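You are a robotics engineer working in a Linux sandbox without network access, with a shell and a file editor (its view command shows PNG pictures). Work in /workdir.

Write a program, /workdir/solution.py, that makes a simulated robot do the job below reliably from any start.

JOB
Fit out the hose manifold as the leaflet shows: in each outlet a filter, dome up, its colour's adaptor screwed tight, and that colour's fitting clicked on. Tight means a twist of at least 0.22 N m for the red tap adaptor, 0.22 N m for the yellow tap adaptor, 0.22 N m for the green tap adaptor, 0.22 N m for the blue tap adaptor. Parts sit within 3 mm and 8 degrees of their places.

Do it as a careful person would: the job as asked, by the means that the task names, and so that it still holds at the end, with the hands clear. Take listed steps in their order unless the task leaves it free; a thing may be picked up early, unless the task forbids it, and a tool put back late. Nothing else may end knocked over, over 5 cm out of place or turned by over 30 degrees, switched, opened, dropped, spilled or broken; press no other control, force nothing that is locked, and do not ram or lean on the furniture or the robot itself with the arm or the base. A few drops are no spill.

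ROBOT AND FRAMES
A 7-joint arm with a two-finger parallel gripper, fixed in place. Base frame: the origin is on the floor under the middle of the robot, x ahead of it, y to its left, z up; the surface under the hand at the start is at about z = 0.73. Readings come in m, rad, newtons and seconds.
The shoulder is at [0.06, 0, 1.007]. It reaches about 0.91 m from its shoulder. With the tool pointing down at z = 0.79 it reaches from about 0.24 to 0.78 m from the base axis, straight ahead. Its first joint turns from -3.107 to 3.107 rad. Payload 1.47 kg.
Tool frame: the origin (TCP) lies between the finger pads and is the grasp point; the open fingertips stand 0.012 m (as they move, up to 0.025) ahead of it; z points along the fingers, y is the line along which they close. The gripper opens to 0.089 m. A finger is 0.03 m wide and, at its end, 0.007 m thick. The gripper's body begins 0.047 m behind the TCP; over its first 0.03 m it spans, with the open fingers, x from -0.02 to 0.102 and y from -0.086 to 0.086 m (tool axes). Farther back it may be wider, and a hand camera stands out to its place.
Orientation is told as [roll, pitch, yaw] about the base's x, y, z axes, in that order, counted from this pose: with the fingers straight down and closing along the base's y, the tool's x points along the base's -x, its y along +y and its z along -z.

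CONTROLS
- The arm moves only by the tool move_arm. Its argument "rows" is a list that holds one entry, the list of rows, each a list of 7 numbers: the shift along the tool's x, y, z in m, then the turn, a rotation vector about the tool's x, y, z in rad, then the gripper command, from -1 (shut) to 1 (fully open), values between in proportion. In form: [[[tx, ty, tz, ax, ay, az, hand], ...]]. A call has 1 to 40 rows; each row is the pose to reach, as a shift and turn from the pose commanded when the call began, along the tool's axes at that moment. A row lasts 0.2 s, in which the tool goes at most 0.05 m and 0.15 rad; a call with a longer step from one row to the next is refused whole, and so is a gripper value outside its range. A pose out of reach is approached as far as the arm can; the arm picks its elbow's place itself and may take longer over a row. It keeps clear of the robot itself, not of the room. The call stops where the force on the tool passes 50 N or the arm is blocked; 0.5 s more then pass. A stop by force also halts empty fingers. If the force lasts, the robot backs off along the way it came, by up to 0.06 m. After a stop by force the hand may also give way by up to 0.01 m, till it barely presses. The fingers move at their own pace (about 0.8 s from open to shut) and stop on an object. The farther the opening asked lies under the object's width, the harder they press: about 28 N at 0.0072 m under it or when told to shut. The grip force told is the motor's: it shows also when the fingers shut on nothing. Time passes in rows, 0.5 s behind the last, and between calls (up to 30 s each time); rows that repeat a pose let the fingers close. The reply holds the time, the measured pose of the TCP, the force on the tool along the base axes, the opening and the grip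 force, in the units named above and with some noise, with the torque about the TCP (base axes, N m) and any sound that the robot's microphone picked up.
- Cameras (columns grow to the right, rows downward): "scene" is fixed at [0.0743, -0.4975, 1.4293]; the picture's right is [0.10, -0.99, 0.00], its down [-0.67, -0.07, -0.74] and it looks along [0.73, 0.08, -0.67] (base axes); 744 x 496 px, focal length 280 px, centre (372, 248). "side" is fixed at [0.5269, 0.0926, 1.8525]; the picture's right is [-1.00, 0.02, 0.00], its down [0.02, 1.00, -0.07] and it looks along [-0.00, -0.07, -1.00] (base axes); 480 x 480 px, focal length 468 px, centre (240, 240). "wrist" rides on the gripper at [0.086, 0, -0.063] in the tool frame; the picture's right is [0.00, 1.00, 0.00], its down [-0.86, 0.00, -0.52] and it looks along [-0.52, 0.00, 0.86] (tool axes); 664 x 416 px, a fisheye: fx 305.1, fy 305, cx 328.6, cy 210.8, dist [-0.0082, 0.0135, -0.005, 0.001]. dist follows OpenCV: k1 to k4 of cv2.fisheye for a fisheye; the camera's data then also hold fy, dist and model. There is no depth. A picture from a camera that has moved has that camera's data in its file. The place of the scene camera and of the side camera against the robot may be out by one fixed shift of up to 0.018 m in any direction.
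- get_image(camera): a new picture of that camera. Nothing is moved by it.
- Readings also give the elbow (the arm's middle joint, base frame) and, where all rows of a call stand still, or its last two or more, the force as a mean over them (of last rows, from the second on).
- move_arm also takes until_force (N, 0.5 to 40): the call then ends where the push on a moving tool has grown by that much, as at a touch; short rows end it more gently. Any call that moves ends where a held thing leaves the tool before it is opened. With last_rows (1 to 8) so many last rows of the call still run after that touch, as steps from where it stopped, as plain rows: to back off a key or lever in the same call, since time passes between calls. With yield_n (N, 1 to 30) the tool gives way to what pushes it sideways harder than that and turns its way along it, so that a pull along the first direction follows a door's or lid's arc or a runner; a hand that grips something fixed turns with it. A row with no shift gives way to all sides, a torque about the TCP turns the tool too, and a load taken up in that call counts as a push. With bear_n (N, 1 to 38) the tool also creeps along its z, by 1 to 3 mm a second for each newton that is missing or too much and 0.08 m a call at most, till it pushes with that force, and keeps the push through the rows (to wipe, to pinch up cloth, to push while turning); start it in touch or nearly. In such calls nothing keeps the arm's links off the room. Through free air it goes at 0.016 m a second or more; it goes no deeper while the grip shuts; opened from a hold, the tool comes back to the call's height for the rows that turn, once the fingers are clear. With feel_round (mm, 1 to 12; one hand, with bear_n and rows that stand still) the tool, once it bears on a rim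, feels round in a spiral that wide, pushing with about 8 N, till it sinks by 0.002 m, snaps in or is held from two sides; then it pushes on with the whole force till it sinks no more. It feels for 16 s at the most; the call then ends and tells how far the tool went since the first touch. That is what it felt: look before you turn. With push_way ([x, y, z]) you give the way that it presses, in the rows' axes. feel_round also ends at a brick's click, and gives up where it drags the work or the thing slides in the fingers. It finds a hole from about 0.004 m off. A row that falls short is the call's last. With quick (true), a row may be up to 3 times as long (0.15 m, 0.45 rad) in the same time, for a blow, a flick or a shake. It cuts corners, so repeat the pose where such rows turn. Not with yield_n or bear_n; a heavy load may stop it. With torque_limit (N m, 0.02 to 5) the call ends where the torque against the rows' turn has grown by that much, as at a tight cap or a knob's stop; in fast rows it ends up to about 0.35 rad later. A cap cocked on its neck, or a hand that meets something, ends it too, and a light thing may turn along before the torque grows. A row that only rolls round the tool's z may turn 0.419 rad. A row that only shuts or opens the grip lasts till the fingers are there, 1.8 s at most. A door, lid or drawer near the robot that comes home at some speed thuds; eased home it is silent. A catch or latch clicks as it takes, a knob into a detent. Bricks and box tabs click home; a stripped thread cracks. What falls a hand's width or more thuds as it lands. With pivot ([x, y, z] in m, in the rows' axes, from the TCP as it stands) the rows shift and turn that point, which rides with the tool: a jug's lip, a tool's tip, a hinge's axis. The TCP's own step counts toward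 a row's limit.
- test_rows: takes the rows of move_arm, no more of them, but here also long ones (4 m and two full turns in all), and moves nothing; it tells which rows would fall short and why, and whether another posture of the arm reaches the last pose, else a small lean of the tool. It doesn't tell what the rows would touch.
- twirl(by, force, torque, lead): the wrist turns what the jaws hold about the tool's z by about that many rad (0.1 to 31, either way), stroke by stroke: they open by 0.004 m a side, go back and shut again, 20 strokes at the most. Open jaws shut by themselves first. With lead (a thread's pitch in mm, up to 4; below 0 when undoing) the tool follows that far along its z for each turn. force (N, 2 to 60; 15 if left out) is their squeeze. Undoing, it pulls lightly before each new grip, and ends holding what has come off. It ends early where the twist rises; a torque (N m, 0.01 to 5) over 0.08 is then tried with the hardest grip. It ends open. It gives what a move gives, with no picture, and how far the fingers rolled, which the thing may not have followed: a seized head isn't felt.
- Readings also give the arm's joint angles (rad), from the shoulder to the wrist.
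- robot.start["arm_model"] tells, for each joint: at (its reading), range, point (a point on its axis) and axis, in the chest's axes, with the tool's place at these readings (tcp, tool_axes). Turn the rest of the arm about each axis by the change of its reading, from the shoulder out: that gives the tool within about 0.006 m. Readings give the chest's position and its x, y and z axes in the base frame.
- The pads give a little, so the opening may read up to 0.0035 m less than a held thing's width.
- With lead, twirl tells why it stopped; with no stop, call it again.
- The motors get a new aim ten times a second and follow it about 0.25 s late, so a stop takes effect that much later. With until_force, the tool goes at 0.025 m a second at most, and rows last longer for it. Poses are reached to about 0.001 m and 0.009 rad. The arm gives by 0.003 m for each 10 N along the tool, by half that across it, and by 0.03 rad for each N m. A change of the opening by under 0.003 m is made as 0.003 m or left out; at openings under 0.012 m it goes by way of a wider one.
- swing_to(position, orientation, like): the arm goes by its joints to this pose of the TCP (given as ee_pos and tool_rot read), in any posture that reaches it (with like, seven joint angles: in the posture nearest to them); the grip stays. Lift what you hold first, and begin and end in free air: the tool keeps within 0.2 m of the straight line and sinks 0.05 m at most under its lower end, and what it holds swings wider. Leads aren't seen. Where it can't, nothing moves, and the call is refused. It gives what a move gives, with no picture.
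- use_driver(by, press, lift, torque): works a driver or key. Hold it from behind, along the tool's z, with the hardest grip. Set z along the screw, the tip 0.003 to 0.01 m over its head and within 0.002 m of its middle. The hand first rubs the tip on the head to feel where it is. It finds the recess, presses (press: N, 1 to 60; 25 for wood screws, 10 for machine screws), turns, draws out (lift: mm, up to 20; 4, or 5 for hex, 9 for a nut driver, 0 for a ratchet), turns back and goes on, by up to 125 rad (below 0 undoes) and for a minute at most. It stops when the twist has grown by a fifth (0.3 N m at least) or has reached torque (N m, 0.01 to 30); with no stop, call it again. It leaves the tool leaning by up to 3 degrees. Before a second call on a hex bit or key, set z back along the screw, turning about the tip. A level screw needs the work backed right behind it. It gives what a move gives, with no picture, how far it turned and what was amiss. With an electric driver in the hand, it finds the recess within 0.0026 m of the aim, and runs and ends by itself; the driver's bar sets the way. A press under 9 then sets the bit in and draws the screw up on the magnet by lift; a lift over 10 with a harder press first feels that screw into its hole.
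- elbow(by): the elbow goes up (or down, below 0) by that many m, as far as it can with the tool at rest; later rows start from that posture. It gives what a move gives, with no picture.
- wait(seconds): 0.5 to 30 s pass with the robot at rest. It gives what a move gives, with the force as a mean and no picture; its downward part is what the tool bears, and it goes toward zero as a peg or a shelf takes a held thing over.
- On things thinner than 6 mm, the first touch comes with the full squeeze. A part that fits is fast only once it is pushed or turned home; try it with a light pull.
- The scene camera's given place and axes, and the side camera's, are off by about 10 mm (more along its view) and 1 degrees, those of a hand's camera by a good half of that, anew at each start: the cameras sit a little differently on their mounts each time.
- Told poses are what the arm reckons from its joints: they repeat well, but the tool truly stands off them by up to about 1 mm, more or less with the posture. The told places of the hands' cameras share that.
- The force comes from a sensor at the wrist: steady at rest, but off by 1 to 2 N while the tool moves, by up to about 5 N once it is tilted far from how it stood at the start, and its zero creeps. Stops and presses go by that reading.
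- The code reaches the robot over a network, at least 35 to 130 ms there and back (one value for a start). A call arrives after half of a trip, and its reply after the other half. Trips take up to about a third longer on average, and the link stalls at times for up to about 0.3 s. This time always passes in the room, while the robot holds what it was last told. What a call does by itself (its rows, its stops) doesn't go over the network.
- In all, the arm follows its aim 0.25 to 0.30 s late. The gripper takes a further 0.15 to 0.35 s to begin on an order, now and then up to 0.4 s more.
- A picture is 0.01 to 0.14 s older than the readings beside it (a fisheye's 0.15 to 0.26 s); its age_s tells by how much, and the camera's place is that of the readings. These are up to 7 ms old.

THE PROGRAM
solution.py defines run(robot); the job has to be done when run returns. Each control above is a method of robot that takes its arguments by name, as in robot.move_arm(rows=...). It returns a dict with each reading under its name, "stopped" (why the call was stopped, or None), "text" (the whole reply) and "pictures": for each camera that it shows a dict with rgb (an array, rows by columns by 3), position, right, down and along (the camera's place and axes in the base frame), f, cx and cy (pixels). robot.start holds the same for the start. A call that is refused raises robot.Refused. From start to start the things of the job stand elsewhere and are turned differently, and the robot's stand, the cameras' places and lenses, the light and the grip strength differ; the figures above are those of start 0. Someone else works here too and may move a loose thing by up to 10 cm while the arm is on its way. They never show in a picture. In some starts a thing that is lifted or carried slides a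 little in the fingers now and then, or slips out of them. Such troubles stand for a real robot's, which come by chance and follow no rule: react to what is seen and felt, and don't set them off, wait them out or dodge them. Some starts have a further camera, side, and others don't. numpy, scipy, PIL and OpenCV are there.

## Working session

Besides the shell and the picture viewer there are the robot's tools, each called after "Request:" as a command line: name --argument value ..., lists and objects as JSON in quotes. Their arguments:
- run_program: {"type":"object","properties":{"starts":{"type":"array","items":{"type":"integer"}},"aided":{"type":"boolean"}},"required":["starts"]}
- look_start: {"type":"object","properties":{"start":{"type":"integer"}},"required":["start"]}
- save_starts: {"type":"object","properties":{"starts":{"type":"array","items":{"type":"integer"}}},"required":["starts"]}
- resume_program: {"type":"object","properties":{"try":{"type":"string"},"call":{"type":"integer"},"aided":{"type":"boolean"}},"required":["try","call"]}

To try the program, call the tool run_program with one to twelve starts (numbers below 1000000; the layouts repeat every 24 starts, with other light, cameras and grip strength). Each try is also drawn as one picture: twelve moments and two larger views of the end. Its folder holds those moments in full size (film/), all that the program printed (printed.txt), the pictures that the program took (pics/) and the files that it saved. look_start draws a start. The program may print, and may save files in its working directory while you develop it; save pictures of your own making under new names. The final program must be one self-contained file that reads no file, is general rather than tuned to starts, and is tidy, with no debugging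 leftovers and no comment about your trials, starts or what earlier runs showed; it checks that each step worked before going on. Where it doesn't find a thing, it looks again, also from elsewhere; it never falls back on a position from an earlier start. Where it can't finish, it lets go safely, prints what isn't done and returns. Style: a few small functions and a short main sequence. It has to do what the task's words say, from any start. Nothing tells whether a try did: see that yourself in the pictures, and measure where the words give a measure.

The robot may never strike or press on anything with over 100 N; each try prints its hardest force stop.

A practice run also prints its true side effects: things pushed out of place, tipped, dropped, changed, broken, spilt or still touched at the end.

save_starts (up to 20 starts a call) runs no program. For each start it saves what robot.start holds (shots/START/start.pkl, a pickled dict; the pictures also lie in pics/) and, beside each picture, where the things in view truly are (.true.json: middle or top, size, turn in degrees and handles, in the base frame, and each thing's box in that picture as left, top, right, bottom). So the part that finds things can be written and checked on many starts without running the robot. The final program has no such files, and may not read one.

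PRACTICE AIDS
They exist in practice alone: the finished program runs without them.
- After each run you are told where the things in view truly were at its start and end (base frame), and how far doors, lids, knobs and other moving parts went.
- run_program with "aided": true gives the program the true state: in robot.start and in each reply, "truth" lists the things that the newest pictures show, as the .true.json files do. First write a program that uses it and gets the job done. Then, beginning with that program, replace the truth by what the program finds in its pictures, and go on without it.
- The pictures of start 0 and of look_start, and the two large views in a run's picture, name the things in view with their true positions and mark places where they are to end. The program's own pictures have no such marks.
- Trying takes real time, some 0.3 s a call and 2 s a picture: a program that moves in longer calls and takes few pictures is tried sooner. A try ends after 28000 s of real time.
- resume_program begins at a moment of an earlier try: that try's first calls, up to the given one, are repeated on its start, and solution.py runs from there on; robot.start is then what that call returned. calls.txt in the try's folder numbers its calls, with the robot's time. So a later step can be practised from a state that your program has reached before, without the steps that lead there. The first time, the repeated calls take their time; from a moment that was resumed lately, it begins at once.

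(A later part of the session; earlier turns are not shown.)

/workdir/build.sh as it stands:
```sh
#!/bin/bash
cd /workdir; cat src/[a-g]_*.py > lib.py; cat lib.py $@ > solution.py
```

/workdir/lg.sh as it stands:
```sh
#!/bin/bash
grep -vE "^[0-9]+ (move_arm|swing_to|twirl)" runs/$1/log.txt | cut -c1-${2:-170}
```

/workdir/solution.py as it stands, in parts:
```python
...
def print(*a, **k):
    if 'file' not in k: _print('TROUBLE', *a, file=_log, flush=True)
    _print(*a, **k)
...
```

Request:
run_program --starts '[112,113,114,115,116,117,118,119,120,121,122,123]'

```text
start 112: the program ran to its end; ended at 1571 s after 742 calls; force stops 0; side effects: none; picture: runs/032_start112/film.png
truly, at the start (base frame, m): hose manifold middle [0.546, 0.037, 0.771], turned -93.0 degrees; filter washer middle [0.464, 0.035, 0.749], turned 116.0 degrees; filter washer middle [0.625, 0.05, 0.749], turned 60.0 degrees; filter washer middle [0.621, -0.083, 0.749], turned 25.0 degrees; filter washer middle [0.696, 0.14, 0.749], turned -115.0 degrees; red tap adaptor middle [0.749, -0.325, 0.76], turned -102.0 degrees; red hose coupler middle [0.658, 0.342, 0.758], turned -121.0 degrees; yellow tap adaptor middle [0.578, 0.259, 0.76], turned -121.0 degrees; yellow drip reducer middle [0.69, -0.081, 0.758], turned -138.0 degrees; green tap adaptor middle [0.685, -0.323, 0.76], turned 168.0 degrees; green end stop middle [0.777, 0.382, 0.758], turned 103.0 degrees; blue tap adaptor middle [0.57, 0.331, 0.76], turned -123.0 degrees; blue hose coupler middle [0.503, -0.167, 0.758], turned -57.0 degrees
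truly, at the end (base frame, m): hose manifold middle [0.545, 0.037, 0.771], turned -93.0 degrees; filter washer middle [0.551, 0.139, 0.795], turned -73.0 degrees; filter washer middle [0.544, -0.001, 0.795], turned 53.0 degrees; filter washer middle [0.547, 0.069, 0.795], turned 31.0 degrees; filter washer middle [0.54, -0.07, 0.795], turned -128.0 degrees; red tap adaptor middle [0.551, 0.14, 0.814], turned 65.0 degrees; red hose coupler middle [0.551, 0.14, 0.842], turned -80.0 degrees; yellow tap adaptor middle [0.547, 0.07, 0.814], turned 70.0 degrees; yellow drip reducer middle [0.547, 0.07, 0.843], turned -99.0 degrees; green tap adaptor middle [0.543, 0.0, 0.814], turned 60.0 degrees; green end stop middle [0.543, 0.0, 0.833], turned 78.0 degrees; blue tap adaptor middle [0.54, -0.07, 0.814], turned -110.0 degrees; blue hose coupler middle [0.54, -0.07, 0.842], turned 38.0 degrees; hose manifold board middle [0.616, 0.031, 0.736], turned -93.0 degrees
All four outlets are fitted out.

start 113: the program ran to its end; ended at 1568 s after 747 calls; force stops 0; side effects: none; picture: runs/032_start113/film.png
truly, at the start (base frame, m): hose manifold middle [0.469, 0.081, 0.771], turned 90.0 degrees; filter washer middle [0.549, -0.107, 0.749], turned -149.0 degrees; filter washer middle [0.747, -0.05, 0.749], turned -98.0 degrees; filter washer middle [0.672, -0.276, 0.749], turned -17.0 degrees; filter washer middle [0.696, 0.084, 0.749], turned 61.0 degrees; red tap adaptor middle [0.558, -0.172, 0.76], turned -146.0 degrees; red hose coupler middle [0.543, 0.267, 0.758], turned -141.0 degrees; yellow tap adaptor middle [0.661, 0.445, 0.76], turned 174.0 degrees; yellow drip reducer middle [0.793, -0.262, 0.758], turned 108.0 degrees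; green tap adaptor middle [0.761, -0.19, 0.76], turned 157.0 degrees; green end stop middle [0.613, 0.212, 0.758], turned 171.0 degrees; blue tap adaptor middle [0.681, 0.234, 0.76], turned 96.0 degrees; blue hose coupler middle [0.59, -0.26, 0.758], turned 96.0 degrees; hose manifold board middle [0.599, 0.048, 0.736], turned -85.0 degrees
truly, at the end (base frame, m): hose manifold middle [0.469, 0.081, 0.771], turned 90.0 degrees; filter washer middle [0.469, -0.023, 0.795], turned -140.0 degrees; filter washer middle [0.468, 0.187, 0.795], turned -79.0 degrees; filter washer middle [0.468, 0.117, 0.795], turned 8.0 degrees; filter washer middle [0.468, 0.047, 0.795], turned 56.0 degrees; red tap adaptor middle [0.469, -0.022, 0.814], turned -116.0 degrees; red hose coupler middle [0.469, -0.022, 0.842], turned 100.0 degrees; yellow tap adaptor middle [0.469, 0.048, 0.814], turned 75.0 degrees; yellow drip reducer middle [0.469, 0.048, 0.843], turned -91.0 degrees; green tap adaptor middle [0.469, 0.118, 0.814], turned -105.0 degrees; green end stop middle [0.469, 0.118, 0.833], turned 153.0 degrees; blue tap adaptor middle [0.469, 0.188, 0.814], turned -101.0 degrees; blue hose coupler middle [0.469, 0.188, 0.842], turned -121.0 degrees; hose manifold board middle [0.599, 0.048, 0.736], turned -85.0 degrees
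All four outlets are fitted out.

start 114: the program ran to its end; ended at 1743 s after 838 calls; force stops 0; side effects: none; picture: runs/032_start114/film.png
truly, at the start (base frame, m): hose manifold middle [0.498, 0.005, 0.771], turned -114.0 degrees; filter washer middle [0.578, 0.292, 0.749], turned 104.0 degrees; filter washer middle [0.757, 0.063, 0.749], turned 100.0 degrees; filter washer middle [0.593, -0.214, 0.749], turned 72.0 degrees; filter washer middle [0.751, 0.175, 0.749], turned -66.0 degrees; red tap adaptor middle [0.742, -0.081, 0.76], turned 178.0 degrees; red hose coupler middle [0.733, 0.4, 0.758], turned -53.0 degrees; yellow tap adaptor middle [0.663, 0.311, 0.76], turned -66.0 degrees; yellow drip reducer middle [0.64, -0.081, 0.758], turned 165.0 degrees; green tap adaptor middle [0.663, -0.238, 0.76], turned 163.0 degrees; green end stop middle [0.725, 0.279, 0.758], turned 166.0 degrees; blue tap adaptor middle [0.522, 0.238, 0.76], turned -30.0 degrees; blue hose coupler middle [0.697, -0.332, 0.758], turned 81.0 degrees; hose manifold board middle [0.623, 0.05, 0.736], turned -90.0 degrees
truly, at the end (base frame, m): hose manifold middle [0.515, 0.005, 0.771], turned -102.0 degrees; filter washer middle [0.521, 0.037, 0.795], turned -115.0 degrees; filter washer middle [0.507, -0.032, 0.795], turned 42.0 degrees; filter washer middle [0.536, 0.105, 0.795], turned -100.0 degrees; filter washer middle [0.492, -0.1, 0.795], turned -120.0 degrees; red tap adaptor middle [0.537, 0.106, 0.814], turned -120.0 degrees; red hose coupler middle [0.537, 0.106, 0.842], turned -68.0 degrees; yellow tap adaptor middle [0.522, 0.037, 0.814], turned -100.0 degrees; yellow drip reducer middle [0.522, 0.037, 0.843], turned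 75.0 degrees; green tap adaptor middle [0.507, -0.031, 0.814], turned 9.0 degrees; green end stop middle [0.507, -0.031, 0.833], turned 142.0 degrees; blue tap adaptor middle [0.492, -0.1, 0.814], turned 78.0 degrees; blue hose coupler middle [0.492, -0.1, 0.842], turned -118.0 degrees; hose manifold board middle [0.623, 0.05, 0.736], turned -90.0 degrees
adaptor of the green outlet: a move was stopped: stopped in row 30: the held thing left the tool; the commanded pose is now the measured one
All four outlets are fitted out.

start 115: the program ran to its end; ended at 2033 s after 984 calls; force stops 0; side effects: none; picture: runs/032_start115/film.png
truly, at the start (base frame, m): hose manifold middle [0.466, 0.094, 0.771], turned 173.0 degrees; filter washer middle [0.67, 0.407, 0.749], turned -161.0 degrees; filter washer middle [0.695, -0.229, 0.749], turned 152.0 degrees; filter washer middle [0.727, -0.277, 0.749], turned 29.0 degrees; filter washer middle [0.655, -0.018, 0.749], turned 66.0 degrees; red tap adaptor middle [0.465, -0.083, 0.76], turned -125.0 degrees; red hose coupler middle [0.747, 0.295, 0.758], turned 72.0 degrees; yellow tap adaptor middle [0.527, 0.243, 0.76], turned -157.0 degrees; yellow drip reducer middle [0.699, -0.333, 0.758], turned 153.0 degrees; green tap adaptor middle [0.711, 0.092, 0.76], turned 172.0 degrees; green end stop middle [0.584, 0.369, 0.758], turned -128.0 degrees; blue tap adaptor middle [0.708, 0.031, 0.76], turned -164.0 degrees; blue hose coupler middle [0.731, -0.161, 0.758], turned 41.0 degrees; hose manifold board middle [0.612, 0.02, 0.736], turned -89.0 degrees
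truly, at the end (base frame, m): hose manifold middle [0.56, 0.114, 0.771], turned -133.0 degrees; filter washer middle [0.486, 0.036, 0.795], turned -76.0 degrees; filter washer middle [0.581, 0.139, 0.795], turned -55.0 degrees; filter washer middle [0.535, 0.088, 0.795], turned 169.0 degrees; filter washer middle [0.629, 0.19, 0.795], turned -155.0 degrees; red tap adaptor middle [0.63, 0.19, 0.814], turned 51.0 degrees; red hose coupler middle [0.63, 0.19, 0.842], turned -111.0 degrees; yellow tap adaptor middle [0.582, 0.139, 0.814], turned -40.0 degrees; yellow drip reducer middle [0.582, 0.139, 0.843], turned 77.0 degrees; green tap adaptor middle [0.534, 0.087, 0.814], turned -25.0 degrees; green end stop middle [0.534, 0.087, 0.833], turned -24.0 degrees; blue tap adaptor middle [0.487, 0.036, 0.814], turned -1.0 degrees; blue hose coupler middle [0.487, 0.036, 0.842], turned 36.0 degrees; hose manifold board middle [0.612, 0.02, 0.736], turned -89.0 degrees
adaptor of the green outlet: the green adaptor would not go into its place
coupler of the red outlet: a move was stopped: stopped in row 4: the held thing left the tool; the commanded pose is now the measured one
All four outlets are fitted out.

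start 116: the program ran to its end; ended at 1785 s after 850 calls; force stops 0; side effects: none; picture: runs/032_start116/film.png
truly, at the start (base frame, m): hose manifold middle [0.475, 0.078, 0.771], turned 124.0 degrees; filter washer middle [0.618, 0.282, 0.749], turned -123.0 degrees; filter washer middle [0.56, -0.193, 0.749], turned 90.0 degrees; filter washer middle [0.632, 0.344, 0.749], turned -165.0 degrees; filter washer middle [0.65, -0.2, 0.749], turned 37.0 degrees; red tap adaptor middle [0.649, -0.268, 0.76], turned -139.0 degrees; red hose coupler middle [0.551, 0.292, 0.758], turned 171.0 degrees; yellow tap adaptor middle [0.763, 0.157, 0.76], turned -167.0 degrees; yellow drip reducer middle [0.651, -0.125, 0.758], turned -121.0 degrees; green tap adaptor middle [0.766, -0.293, 0.76], turned -100.0 degrees; green end stop middle [0.831, 0.34, 0.746], turned -88.0 degrees; blue tap adaptor middle [0.665, -0.041, 0.76], turned 118.0 degrees; blue hose coupler middle [0.729, -0.092, 0.758], turned 24.0 degrees
truly, at the end (base frame, m): hose manifold middle [0.521, 0.062, 0.771], turned 97.0 degrees; filter washer middle [0.525, 0.029, 0.795], turned -138.0 degrees; filter washer middle [0.534, -0.04, 0.795], turned 114.0 degrees; filter washer middle [0.509, 0.168, 0.795], turned 175.0 degrees; filter washer middle [0.517, 0.098, 0.795], turned 63.0 degrees; red tap adaptor middle [0.533, -0.04, 0.814], turned 174.0 degrees; red hose coupler middle [0.533, -0.04, 0.842], turned -85.0 degrees; yellow tap adaptor middle [0.525, 0.029, 0.814], turned 65.0 degrees; yellow drip reducer middle [0.525, 0.029, 0.843], turned 133.0 degrees; green tap adaptor middle [0.516, 0.099, 0.814], turned -94.0 degrees; green end stop middle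 [0.516, 0.099, 0.833], turned 170.0 degrees; blue tap adaptor middle [0.508, 0.168, 0.814], turned 87.0 degrees; blue hose coupler middle [0.508, 0.168, 0.842], turned -69.0 degrees; hose manifold board middle [0.633, 0.068, 0.736], turned -91.0 degrees
All four outlets are fitted out.

start 117: the program ran to its end; ended at 1691 s after 826 calls; force stops 0; side effects: none; picture: runs/032_start117/film.png
truly, at the start (base frame, m): hose manifold middle [0.488, 0.131, 0.771], turned 79.0 degrees; filter washer middle [0.658, 0.451, 0.749], turned 16.0 degrees; filter washer middle [0.729, 0.196, 0.749], turned -168.0 degrees; filter washer middle [0.673, 0.123, 0.749], turned -70.0 degrees; filter washer middle [0.63, 0.104, 0.749], turned 164.0 degrees; red tap adaptor middle [0.639, -0.166, 0.76], turned -117.0 degrees; red hose coupler middle [0.533, 0.5, 0.758], turned -179.0 degrees; yellow tap adaptor middle [0.606, 0.227, 0.76], turned -138.0 degrees; yellow drip reducer middle [0.733, 0.104, 0.758], turned 84.0 degrees; green tap adaptor middle [0.706, -0.057, 0.76], turned -107.0 degrees; green end stop middle [0.481, 0.404, 0.758], turned -15.0 degrees; blue tap adaptor middle [0.689, 0.367, 0.76], turned 98.0 degrees; blue hose coupler middle [0.759, -0.172, 0.758], turned -69.0 degrees; hose manifold board middle [0.59, 0.181, 0.736], turned -86.0 degrees
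truly, at the end (base frame, m): hose manifold middle [0.488, 0.131, 0.771], turned 79.0 degrees; filter washer middle [0.509, 0.235, 0.795], turned -37.0 degrees; filter washer middle [0.495, 0.167, 0.795], turned 165.0 degrees; filter washer middle [0.481, 0.098, 0.795], turned -91.0 degrees; filter washer middle [0.467, 0.029, 0.795], turned 141.0 degrees; red tap adaptor middle [0.467, 0.03, 0.814], turned 84.0 degrees; red hose coupler middle [0.467, 0.03, 0.842], turned 86.0 degrees; yellow tap adaptor middle [0.481, 0.098, 0.814], turned 75.0 degrees; yellow drip reducer middle [0.481, 0.098, 0.843], turned -102.0 degrees; green tap adaptor middle [0.495, 0.167, 0.814], turned -125.0 degrees; green end stop middle [0.495, 0.167, 0.833], turned -66.0 degrees; blue tap adaptor middle [0.509, 0.236, 0.814], turned 79.0 degrees; blue hose coupler middle [0.509, 0.236, 0.842], turned 88.0 degrees; hose manifold board middle [0.59, 0.181, 0.736], turned -86.0 degrees
filter of the yellow outlet: the filter is not at its place
All four outlets are fitted out.

start 118: the program ran to its end; ended at 2017 s after 966 calls; force stops 0; side effects: none; picture: runs/032_start118/film.png
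truly, at the start (base frame, m): hose manifold middle [0.502, 0.122, 0.771], turned -92.0 degrees; filter washer middle [0.571, -0.091, 0.749], turned -4.0 degrees; filter washer middle [0.563, 0.357, 0.749], turned 116.0 degrees; filter washer middle [0.496, -0.15, 0.749], turned 27.0 degrees; filter washer middle [0.583, 0.212, 0.749], turned 140.0 degrees; red tap adaptor middle [0.697, -0.013, 0.76], turned -125.0 degrees; red hose coupler middle [0.675, 0.28, 0.758], turned -103.0 degrees; yellow tap adaptor middle [0.677, 0.151, 0.76], turned -100.0 degrees; yellow drip reducer middle [0.624, -0.252, 0.758], turned -101.0 degrees; green tap adaptor middle [0.684, -0.266, 0.76], turned 146.0 degrees; green end stop middle [0.548, 0.413, 0.758], turned -25.0 degrees; blue tap adaptor middle [0.717, 0.472, 0.76], turned -108.0 degrees; blue hose coupler middle [0.516, -0.098, 0.758], turned -45.0 degrees; hose manifold board middle [0.572, 0.118, 0.736], turned -92.0 degrees
truly, at the end (base frame, m): hose manifold middle [0.5, 0.122, 0.771], turned -92.0 degrees; filter washer middle [0.501, 0.156, 0.795], turned -172.0 degrees; filter washer middle [0.497, 0.015, 0.795], turned 78.0 degrees; filter washer middle [0.504, 0.225, 0.795], turned 166.0 degrees; filter washer middle [0.5, 0.085, 0.795], turned 122.0 degrees; red tap adaptor middle [0.504, 0.225, 0.814], turned 59.0 degrees; red hose coupler middle [0.504, 0.225, 0.842], turned -98.0 degrees; yellow tap adaptor middle [0.502, 0.155, 0.814], turned -79.0 degrees; yellow drip reducer middle [0.502, 0.155, 0.843], turned -130.0 degrees; green tap adaptor middle [0.499, 0.085, 0.814], turned 70.0 degrees; green end stop middle [0.499, 0.085, 0.833], turned -63.0 degrees; blue tap adaptor middle [0.497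, 0.015, 0.814], turned 87.0 degrees; blue hose coupler middle [0.497, 0.015, 0.842], turned 76.0 degrees; hose manifold board middle [0.572, 0.118, 0.736], turned -92.0 degrees
filter of the red outlet: the filter is not at its place
adaptor of the yellow outlet: the yellow adaptor was lost
adaptor of the yellow outlet: a move was stopped: the held thing left the tool; the commanded pose is now the measured one
All four outlets are fitted out.

start 119: the program ran to its end; ended at 1611 s after 742 calls; force stops 0; side effects: none; picture: runs/032_start119/film.png
truly, at the start (base frame, m): hose manifold middle [0.479, 0.071, 0.771], turned -162.0 degrees; filter washer middle [0.692, 0.146, 0.749], turned 179.0 degrees; filter washer middle [0.752, 0.11, 0.749], turned 83.0 degrees; filter washer middle [0.537, 0.202, 0.749], turned 80.0 degrees; filter washer middle [0.515, -0.227, 0.749], turned -81.0 degrees; red tap adaptor middle [0.672, -0.263, 0.76], turned 109.0 degrees; red hose coupler middle [0.663, 0.273, 0.758], turned 179.0 degrees; yellow tap adaptor middle [0.729, 0.062, 0.76], turned 176.0 degrees; yellow drip reducer middle [0.73, -0.386, 0.758], turned -114.0 degrees; green tap adaptor middle [0.707, -0.102, 0.76], turned 173.0 degrees; green end stop middle [0.758, -0.024, 0.758], turned 66.0 degrees; blue tap adaptor middle [0.602, 0.267, 0.76], turned -146.0 degrees; blue hose coupler middle [0.569, -0.268, 0.758], turned 67.0 degrees; hose manifold board middle [0.622, -0.015, 0.736], turned -91.0 degrees
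truly, at the end (base frame, m): hose manifold middle [0.546, 0.05, 0.771], turned -121.0 degrees; filter washer middle [0.528, 0.019, 0.795], turned -27.0 degrees; filter washer middle [0.491, -0.042, 0.795], turned -154.0 degrees; filter washer middle [0.564, 0.079, 0.795], turned -154.0 degrees; filter washer middle [0.599, 0.138, 0.795], turned 93.0 degrees; red tap adaptor middle [0.599, 0.139, 0.814], turned -161.0 degrees; red hose coupler middle [0.599, 0.139, 0.842], turned -35.0 degrees; yellow tap adaptor middle [0.563, 0.079, 0.814], turned 25.0 degrees; yellow drip reducer middle [0.563, 0.079, 0.843], turned 71.0 degrees; green tap adaptor middle [0.527, 0.019, 0.814], turned 39.0 degrees; green end stop middle [0.527, 0.019, 0.833], turned -98.0 degrees; blue tap adaptor middle [0.491, -0.041, 0.814], turned -60.0 degrees; blue hose coupler middle [0.491, -0.041, 0.842], turned 42.0 degrees; hose manifold board middle [0.622, -0.015, 0.736], turned -91.0 degrees
All four outlets are fitted out.

start 120: the program ran to its end; ended at 1624 s after 763 calls; force stops 0; side effects: none; picture: runs/032_start120/film.png
truly, at the start (base frame, m): hose manifold middle [0.583, 0.274, 0.771], turned 96.0 degrees; filter washer middle [0.748, 0.1, 0.749], turned 78.0 degrees; filter washer middle [0.714, -0.26, 0.749], turned 167.0 degrees; filter washer middle [0.472, 0.029, 0.749], turned -48.0 degrees; filter washer middle [0.475, -0.149, 0.749], turned -144.0 degrees; red tap adaptor middle [0.536, -0.259, 0.76], turned -165.0 degrees; red hose coupler middle [0.713, -0.051, 0.758], turned -164.0 degrees; yellow tap adaptor middle [0.639, -0.008, 0.76], turned 117.0 degrees; yellow drip reducer middle [0.683, -0.421, 0.758], turned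 -157.0 degrees; green tap adaptor middle [0.707, -0.211, 0.76], turned 174.0 degrees; green end stop middle [0.682, 0.351, 0.758], turned 119.0 degrees; blue tap adaptor middle [0.748, -0.106, 0.76], turned 119.0 degrees; blue hose coupler middle [0.743, -0.371, 0.758], turned -144.0 degrees
truly, at the end (base frame, m): hose manifold middle [0.581, 0.219, 0.771], turned 97.0 degrees; filter washer middle [0.577, 0.255, 0.795], turned 34.0 degrees; filter washer middle [0.569, 0.324, 0.795], turned -119.0 degrees; filter washer middle [0.593, 0.116, 0.795], turned -49.0 degrees; filter washer middle [0.585, 0.186, 0.795], turned -117.0 degrees; red tap adaptor middle [0.593, 0.116, 0.814], turned -112.0 degrees; red hose coupler middle [0.593, 0.116, 0.842], turned -163.0 degrees; yellow tap adaptor middle [0.585, 0.186, 0.814], turned -97.0 degrees; yellow drip reducer middle [0.585, 0.186, 0.843], turned -155.0 degrees; green tap adaptor middle [0.577, 0.255, 0.814], turned 102.0 degrees; green end stop middle [0.577, 0.255, 0.833], turned 99.0 degrees; blue tap adaptor middle [0.569, 0.325, 0.814], turned -102.0 degrees; blue hose coupler middle [0.569, 0.325, 0.842], turned -170.0 degrees; hose manifold board middle [0.619, -0.034, 0.736], turned -89.0 degrees
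All four outlets are fitted out.

start 121: the program ran to its end; ended at 1772 s after 899 calls; force stops 0; side effects: none; picture: runs/032_start121/film.png
truly, at the start (base frame, m): hose manifold middle [0.503, 0.014, 0.771], turned 116.0 degrees; filter washer middle [0.813, 0.313, 0.737], turned 167.0 degrees; filter washer middle [0.548, -0.193, 0.749], turned 26.0 degrees; filter washer middle [0.767, -0.122, 0.749], turned -55.0 degrees; filter washer middle [0.72, 0.116, 0.749], turned -170.0 degrees; red tap adaptor middle [0.637, -0.277, 0.76], turned -102.0 degrees; red hose coupler middle [0.662, 0.199, 0.758], turned -96.0 degrees; yellow tap adaptor middle [0.555, 0.263, 0.76], turned -93.0 degrees; yellow drip reducer middle [0.781, -0.308, 0.758], turned 118.0 degrees; green tap adaptor middle [0.572, -0.256, 0.76], turned -93.0 degrees; green end stop middle [0.636, 0.356, 0.758], turned 14.0 degrees; blue tap adaptor middle [0.717, 0.013, 0.76], turned 157.0 degrees; blue hose coupler middle [0.714, -0.198, 0.758], turned 123.0 degrees; hose manifold board middle [0.638, 0.035, 0.736], turned -90.0 degrees
truly, at the end (base frame, m): hose manifold middle [0.541, 0.017, 0.771], turned 103.0 degrees; filter washer middle [0.517, 0.121, 0.795], turned -178.0 degrees; filter washer middle [0.564, -0.084, 0.795], turned 26.0 degrees; filter washer middle [0.533, 0.053, 0.795], turned -43.0 degrees; filter washer middle [0.549, -0.015, 0.795], turned -166.0 degrees; red tap adaptor middle [0.565, -0.084, 0.814], turned -95.0 degrees; red hose coupler middle [0.565, -0.084, 0.842], turned 85.0 degrees; yellow tap adaptor middle [0.549, -0.015, 0.814], turned 115.0 degrees; yellow drip reducer middle [0.549, -0.015, 0.843],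 turned 102.0 degrees; green tap adaptor middle [0.533, 0.053, 0.814], turned -95.0 degrees; green end stop middle [0.533, 0.053, 0.833], turned -1.0 degrees; blue tap adaptor middle [0.517, 0.121, 0.814], turned 89.0 degrees; blue hose coupler middle [0.517, 0.121, 0.842], turned -80.0 degrees; hose manifold board middle [0.638, 0.035, 0.736], turned -90.0 degrees
coupler of the red outlet: the red coupler has shifted in the fingers
All four outlets are fitted out.

start 122: the program ran to its end; ended at 1916 s after 929 calls; force stops 0; side effects: none; picture: runs/032_start122/film.png
truly, at the start (base frame, m): hose manifold middle [0.47, 0.039, 0.771], turned -8.0 degrees; filter washer middle [0.778, 0.314, 0.749], turned -73.0 degrees; filter washer middle [0.654, 0.395, 0.749], turned -3.0 degrees; filter washer middle [0.743, -0.148, 0.749], turned -52.0 degrees; filter washer middle [0.673, 0.204, 0.749], turned -12.0 degrees; red tap adaptor middle [0.61, -0.066, 0.76], turned 157.0 degrees; red hose coupler middle [0.594, 0.377, 0.758], turned 101.0 degrees; yellow tap adaptor middle [0.542, 0.243, 0.76], turned -152.0 degrees; yellow drip reducer middle [0.595, -0.217, 0.758], turned 178.0 degrees; green tap adaptor middle [0.748, -0.224, 0.76], turned 125.0 degrees; green end stop middle [0.583, 0.32, 0.758], turned 77.0 degrees; blue tap adaptor middle [0.709, 0.09, 0.76], turned 112.0 degrees; blue hose coupler middle [0.723, -0.065, 0.758], turned 148.0 degrees; hose manifold board middle [0.615, 0.065, 0.736], turned -94.0 degrees
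truly, at the end (base frame, m): hose manifold middle [0.531, 0.015, 0.771], turned 60.0 degrees; filter washer middle [0.585, 0.108, 0.795], turned -110.0 degrees; filter washer middle [0.549, 0.047, 0.795], turned -63.0 degrees; filter washer middle [0.515, -0.013, 0.795], turned -69.0 degrees; filter washer middle [0.479, -0.074, 0.795], turned -63.0 degrees; red tap adaptor middle [0.479, -0.074, 0.814], turned 28.0 degrees; red hose coupler middle [0.479, -0.074, 0.842], turned 160.0 degrees; yellow tap adaptor middle [0.514, -0.014, 0.814], turned 133.0 degrees; yellow drip reducer middle [0.514, -0.014, 0.843], turned -110.0 degrees; green tap adaptor middle [0.549, 0.047, 0.814], turned 175.0 degrees; green end stop middle [0.549, 0.047, 0.833], turned 19.0 degrees; blue tap adaptor middle [0.584, 0.108, 0.814], turned -138.0 degrees; blue hose coupler middle [0.584, 0.108, 0.842], turned 6.0 degrees; hose manifold board middle [0.615, 0.065, 0.736], turned -94.0 degrees
coupler of the blue outlet: the blue coupler has moved
All four outlets are fitted out.

start 123: the program ran to its end; ended at 1603 s after 760 calls; force stops 0; side effects: none; picture: runs/032_start123/film.png
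truly, at the start (base frame, m): hose manifold middle [0.466, 0.047, 0.771], turned 94.0 degrees; filter washer middle [0.717, 0.145, 0.749], turned 121.0 degrees; filter washer middle [0.63, 0.03, 0.749], turned 120.0 degrees; filter washer middle [0.578, -0.335, 0.749], turned 150.0 degrees; filter washer middle [0.621, -0.074, 0.749], turned -93.0 degrees; red tap adaptor middle [0.733, -0.058, 0.76], turned -160.0 degrees; red hose coupler middle [0.611, 0.32, 0.758], turned 83.0 degrees; yellow tap adaptor middle [0.58, 0.261, 0.76], turned 129.0 degrees; yellow drip reducer middle [0.498, -0.189, 0.758], turned -151.0 degrees; green tap adaptor middle [0.762, -0.362, 0.76], turned -139.0 degrees; green end stop middle [0.767, 0.018, 0.758], turned 149.0 degrees; blue tap adaptor middle [0.718, 0.086, 0.76], turned -153.0 degrees; blue hose coupler middle [0.676, 0.015, 0.758], turned -178.0 degrees
truly, at the end (base frame, m): hose manifold middle [0.501, 0.045, 0.771], turned 85.0 degrees; filter washer middle [0.512, 0.151, 0.795], turned 101.0 degrees; filter washer middle [0.498, 0.012, 0.795], turned 116.0 degrees; filter washer middle [0.504, 0.082, 0.795], turned 174.0 degrees; filter washer middle [0.492, -0.058, 0.795], turned -90.0 degrees; red tap adaptor middle [0.491, -0.057, 0.814], turned -110.0 degrees; red hose coupler middle [0.491, -0.057, 0.842], turned 81.0 degrees; yellow tap adaptor middle [0.498, 0.012, 0.814], turned -116.0 degrees; yellow drip reducer middle [0.498, 0.012, 0.843], turned 13.0 degrees; green tap adaptor middle [0.505, 0.082, 0.814], turned 58.0 degrees; green end stop middle [0.505, 0.082, 0.833], turned 96.0 degrees; blue tap adaptor middle [0.511, 0.152, 0.814], turned -143.0 degrees; blue hose coupler middle [0.511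, 0.152, 0.842], turned -110.0 degrees; hose manifold board middle [0.622, 0.001, 0.736], turned -92.0 degrees
All four outlets are fitted out.
```

```bash
cd /workdir; grep FAIL sim_a.txt | cut -c1-250; wc -l < sim_a.txt; ./lg.sh 032_start115 170 | grep -B24 -A14 "would not go"; ./lg.sh 032_start118 170 | grep -B3 -A8 "TROUBLE adaptor"
```

```text
324
CHECKPOINT 6 call 342
inspect green adaptor 0.81 [0.7124 0.0914 0.7615] [-0.1497 -0.9886 -0.0178] 71
relay green adaptor [0.7124 0.0914 0.7615] [-0.1497 -0.9886 -0.0178] w 0.035 tool z [ 0.0657  0.4337 -0.8987] -> [ 0.6123 -0.0186  0.7652] [ 0. -0.  1.] [ 0.      0.9063 
pick green adaptor [-0.5719 -0.157  -0.    ] [-0.1502 -0.9885 -0.0177] 0.72 73
REFUSED swing_to swing_to was refused: it found no way there; nothing moved
held green adaptor [0.0012 0.     0.0135] [ 0.9051 -0.     -0.4253] [ 1.6341 -0.385  -0.7609] 0.0 74
put adaptor 3.4
inspect green adaptor 0.8 [ 0.6124 -0.0182  0.7652] [ 0. -0.  1.] 75
pick green adaptor [-0.6137 -0.247   0.    ] [-0.  0.  1.] 0.64 77
held green adaptor [-0.0003 -0.      0.0142] [ 0.002 -0.    -1.   ] [-0.005  -0.6901 -2.3436] 0.0 78
short adaptor 15.0
short adaptor 14.5
short adaptor 14.5
short adaptor 15.2
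short adaptor 14.8
short adaptor 14.4
short adaptor 14.3
short adaptor 14.5
short adaptor 13.3
short adaptor 13.1
short adaptor 13.3
short adaptor 13.3
short adaptor 11.8
short adaptor 12.5
TROUBLE adaptor of the green outlet: the green adaptor would not go into its place
held green adaptor [-0.0003 -0.0007  0.0119] [ 0.0017 -0.0035 -1.    ] [-0.0025 -0.0343 -1.0671] 0.0 79
held green adaptor [-0.0003 -0.0007  0.0108] [ 0.001  -0.0043 -1.    ] [-0.0012 -0.277   0.3257] 0.0 80
put adaptor 3.6
inspect green adaptor 0.8 [0.4997 0.2248 0.7652] [-0. -0.  1.] 84
pick green adaptor [-0.8997  0.2089 -0.    ] [-0.  0.  1.] 0.69 86
held green adaptor [0.0002 0.     0.0138] [-0.004 -0.    -1.   ] [ 0.0002  0.3224 -0.5188] 0.0 87
short adaptor 5.6
twirl (36.0, 0.3) (True, 19.077)
twirl (0.4, 0.45) (True, 0.017)
seat green adaptor [-0.1235 -0.2806 -0.1213] [-0.0142 -0.0005  0.9999] 0.73 88
CHECKPOINT 7 call 496
inspect blue adaptor 0.81 [0.7087 0.0315 0.7611] [-0.2716  0.9624 -0.0016] 90
relay blue adaptor [0.7087 0.0315 0.7611] [-0.2716  0.9624 -0.0016] w 0.035 tool z [ 0.1152 -0.4081 -0.9056] -> [0.6923 0.0614 0.7652] [ 0. -0.  1.] [ 0.      0.9063 -0.4
pick blue adaptor [-0.8208  0.5587 -0.    ] [-0.2694  0.963  -0.0016] 0.68 92
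inspect yellow adaptor 0.86 [0.6776 0.1498 0.7609] [-0.9853  0.1703 -0.0144] 54
relay yellow adaptor [0.6776 0.1498 0.7609] [-0.9853  0.1703 -0.0144] w 0.035 tool z [ 0.4292 -0.0742 -0.9001] -> [0.6124 0.1571 0.7652] [0. 0. 1.] [-0.4532  0.7849 -0.42
pick yellow adaptor [-0.6612 -0.1458 -0.    ] [-0.9845  0.1747 -0.0143] 0.64 56
TROUBLE adaptor of the yellow outlet: the yellow adaptor was lost
inspect yellow reducer 0.82 [ 0.6243 -0.252   0.7593] [-0.9832  0.1822  0.0082] 61
parts ['green end stop 0.55 0.41', 'green adaptor 0.68 -0.27', 'yellow adaptor 0.66 0.09', 'red coupler 0.68 0.28', 'blue coupler 0.52 -0.10', 'blue adaptor 0.72 0.47', '
inspect yellow adaptor 0.81 [0.6556 0.0927 0.7603] [ 0.5007 -0.738  -0.4525] 70
relay yellow adaptor [0.6556 0.0927 0.7603] [ 0.5007 -0.738  -0.4525] w 0.035 tool z [-0.1158  0.1707 -0.9785] -> [0.6124 0.1171 0.7596] [-0. -1.  0.] [-0.     -0.2588 -0
pick yellow adaptor [ 0.6211 -0.8107 -0.    ] [ 0.4979 -0.7398 -0.4525] 0.57 72
held yellow adaptor [ 0.006  -0.      0.0114] [ 0.965  -0.      0.2624] [-0.0774 -0.7148  0.2851] 0.0 73
put adaptor 3.4
inspect yellow adaptor 0.82 [0.6084 0.1195 0.7606] [ 0.0161 -0.9998 -0.0115] 74
--
put adaptor 2.3
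inspect yellow adaptor 0.8 [0.6127 0.1171 0.7652] [-0.  0.  1.] 78
pick yellow adaptor [-0.3858 -0.3111  0.    ] [-0.  0.  1.] 0.59 80
TROUBLE adaptor of the yellow outlet: a move was stopped: the held thing left the tool; the commanded pose is now the measured one
inspect yellow reducer 0.81 [ 0.6245 -0.2522  0.7591] [-0.9826  0.1857  0.0087] 84
parts ['green end stop 0.55 0.41', 'green adaptor 0.68 -0.27', 'yellow adaptor 0.58 0.13', 'blue adaptor 0.72 0.47', 'red coupler 0.68 0.28', 'blue coupler 0.52 -0.10', '
inspect yellow adaptor 0.8 [0.5831 0.1313 0.7652] [0. 0. 1.] 93
pick yellow adaptor [ 0.054  -0.5627  0.    ] [-0.  0.  1.] 0.65 95
held yellow adaptor [0.0006 0.     0.0141] [-0.002 -0.    -1.   ] [-0.0004  0.0208 -0.5433] 0.0 96
short adaptor 5.9
twirl (36.0, 0.3) (True, 18.71)
twirl (0.4, 0.45) (True, 0.0)
```

```bash
cd /workdir && pkill -f sim.py; ./build.sh && cmp lib.py solution.py && python3 -c "import solution; print('imports ok')" && grep -nE "open\(|pickle|truth|log\(|import " solution.py; grep -nE "#" solution.py | cut -c1-150; cp solution.py final_033.py
```

```text
imports ok
7:from collections import namedtuple
8:from itertools import product
10:import cv2
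11:import numpy as np
12:from scipy.optimize import least_squares
13:from scipy.spatial.transform import Rotation
15:# ---------------------------------------------------------------- shapes
23:# The manifold's frame lies under its plate, midway between the outlets; x runs from red to blue.
31:# A part is a stack of sections (from, to, lower radius, upper radius, is grey) and is held by one of them.
32:# Its profile and its marks are circles (height, radius). Fitted, its foot is at `home` on the manifold.
292:# ---------------------------------------------------------------- arm and gripper
461:# ---------------------------------------------------------------- pictures
463:# hue from, hue to (degrees) and least saturation, once the board is balanced to its own colour
615:# ---------------------------------------------------------------- finding the board and the manifold
751:# ---------------------------------------------------------------- finding the parts
860:# ---------------------------------------------------------------- planning
873:        self.reserved = []  # bodies in whose room nothing may be put down
874:        self.goal = None  # the hover pose that the hand last set out for
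875:        self.blocked = []  # hover poses at which something went wrong
876:        self.leeway = 0.0  # how much of the safety margin may be used up, once no way was found without
877:        self.laid = []  # parts as they were put down during the present step
878:        self.unchecked = None  # the part last put in, until it is known to sit well
1123:# ---------------------------------------------------------------- getting about and looking
1283:# ---------------------------------------------------------------- handling
1442:# ---------------------------------------------------------------- fitting
1626:# ---------------------------------------------------------------- the job
```

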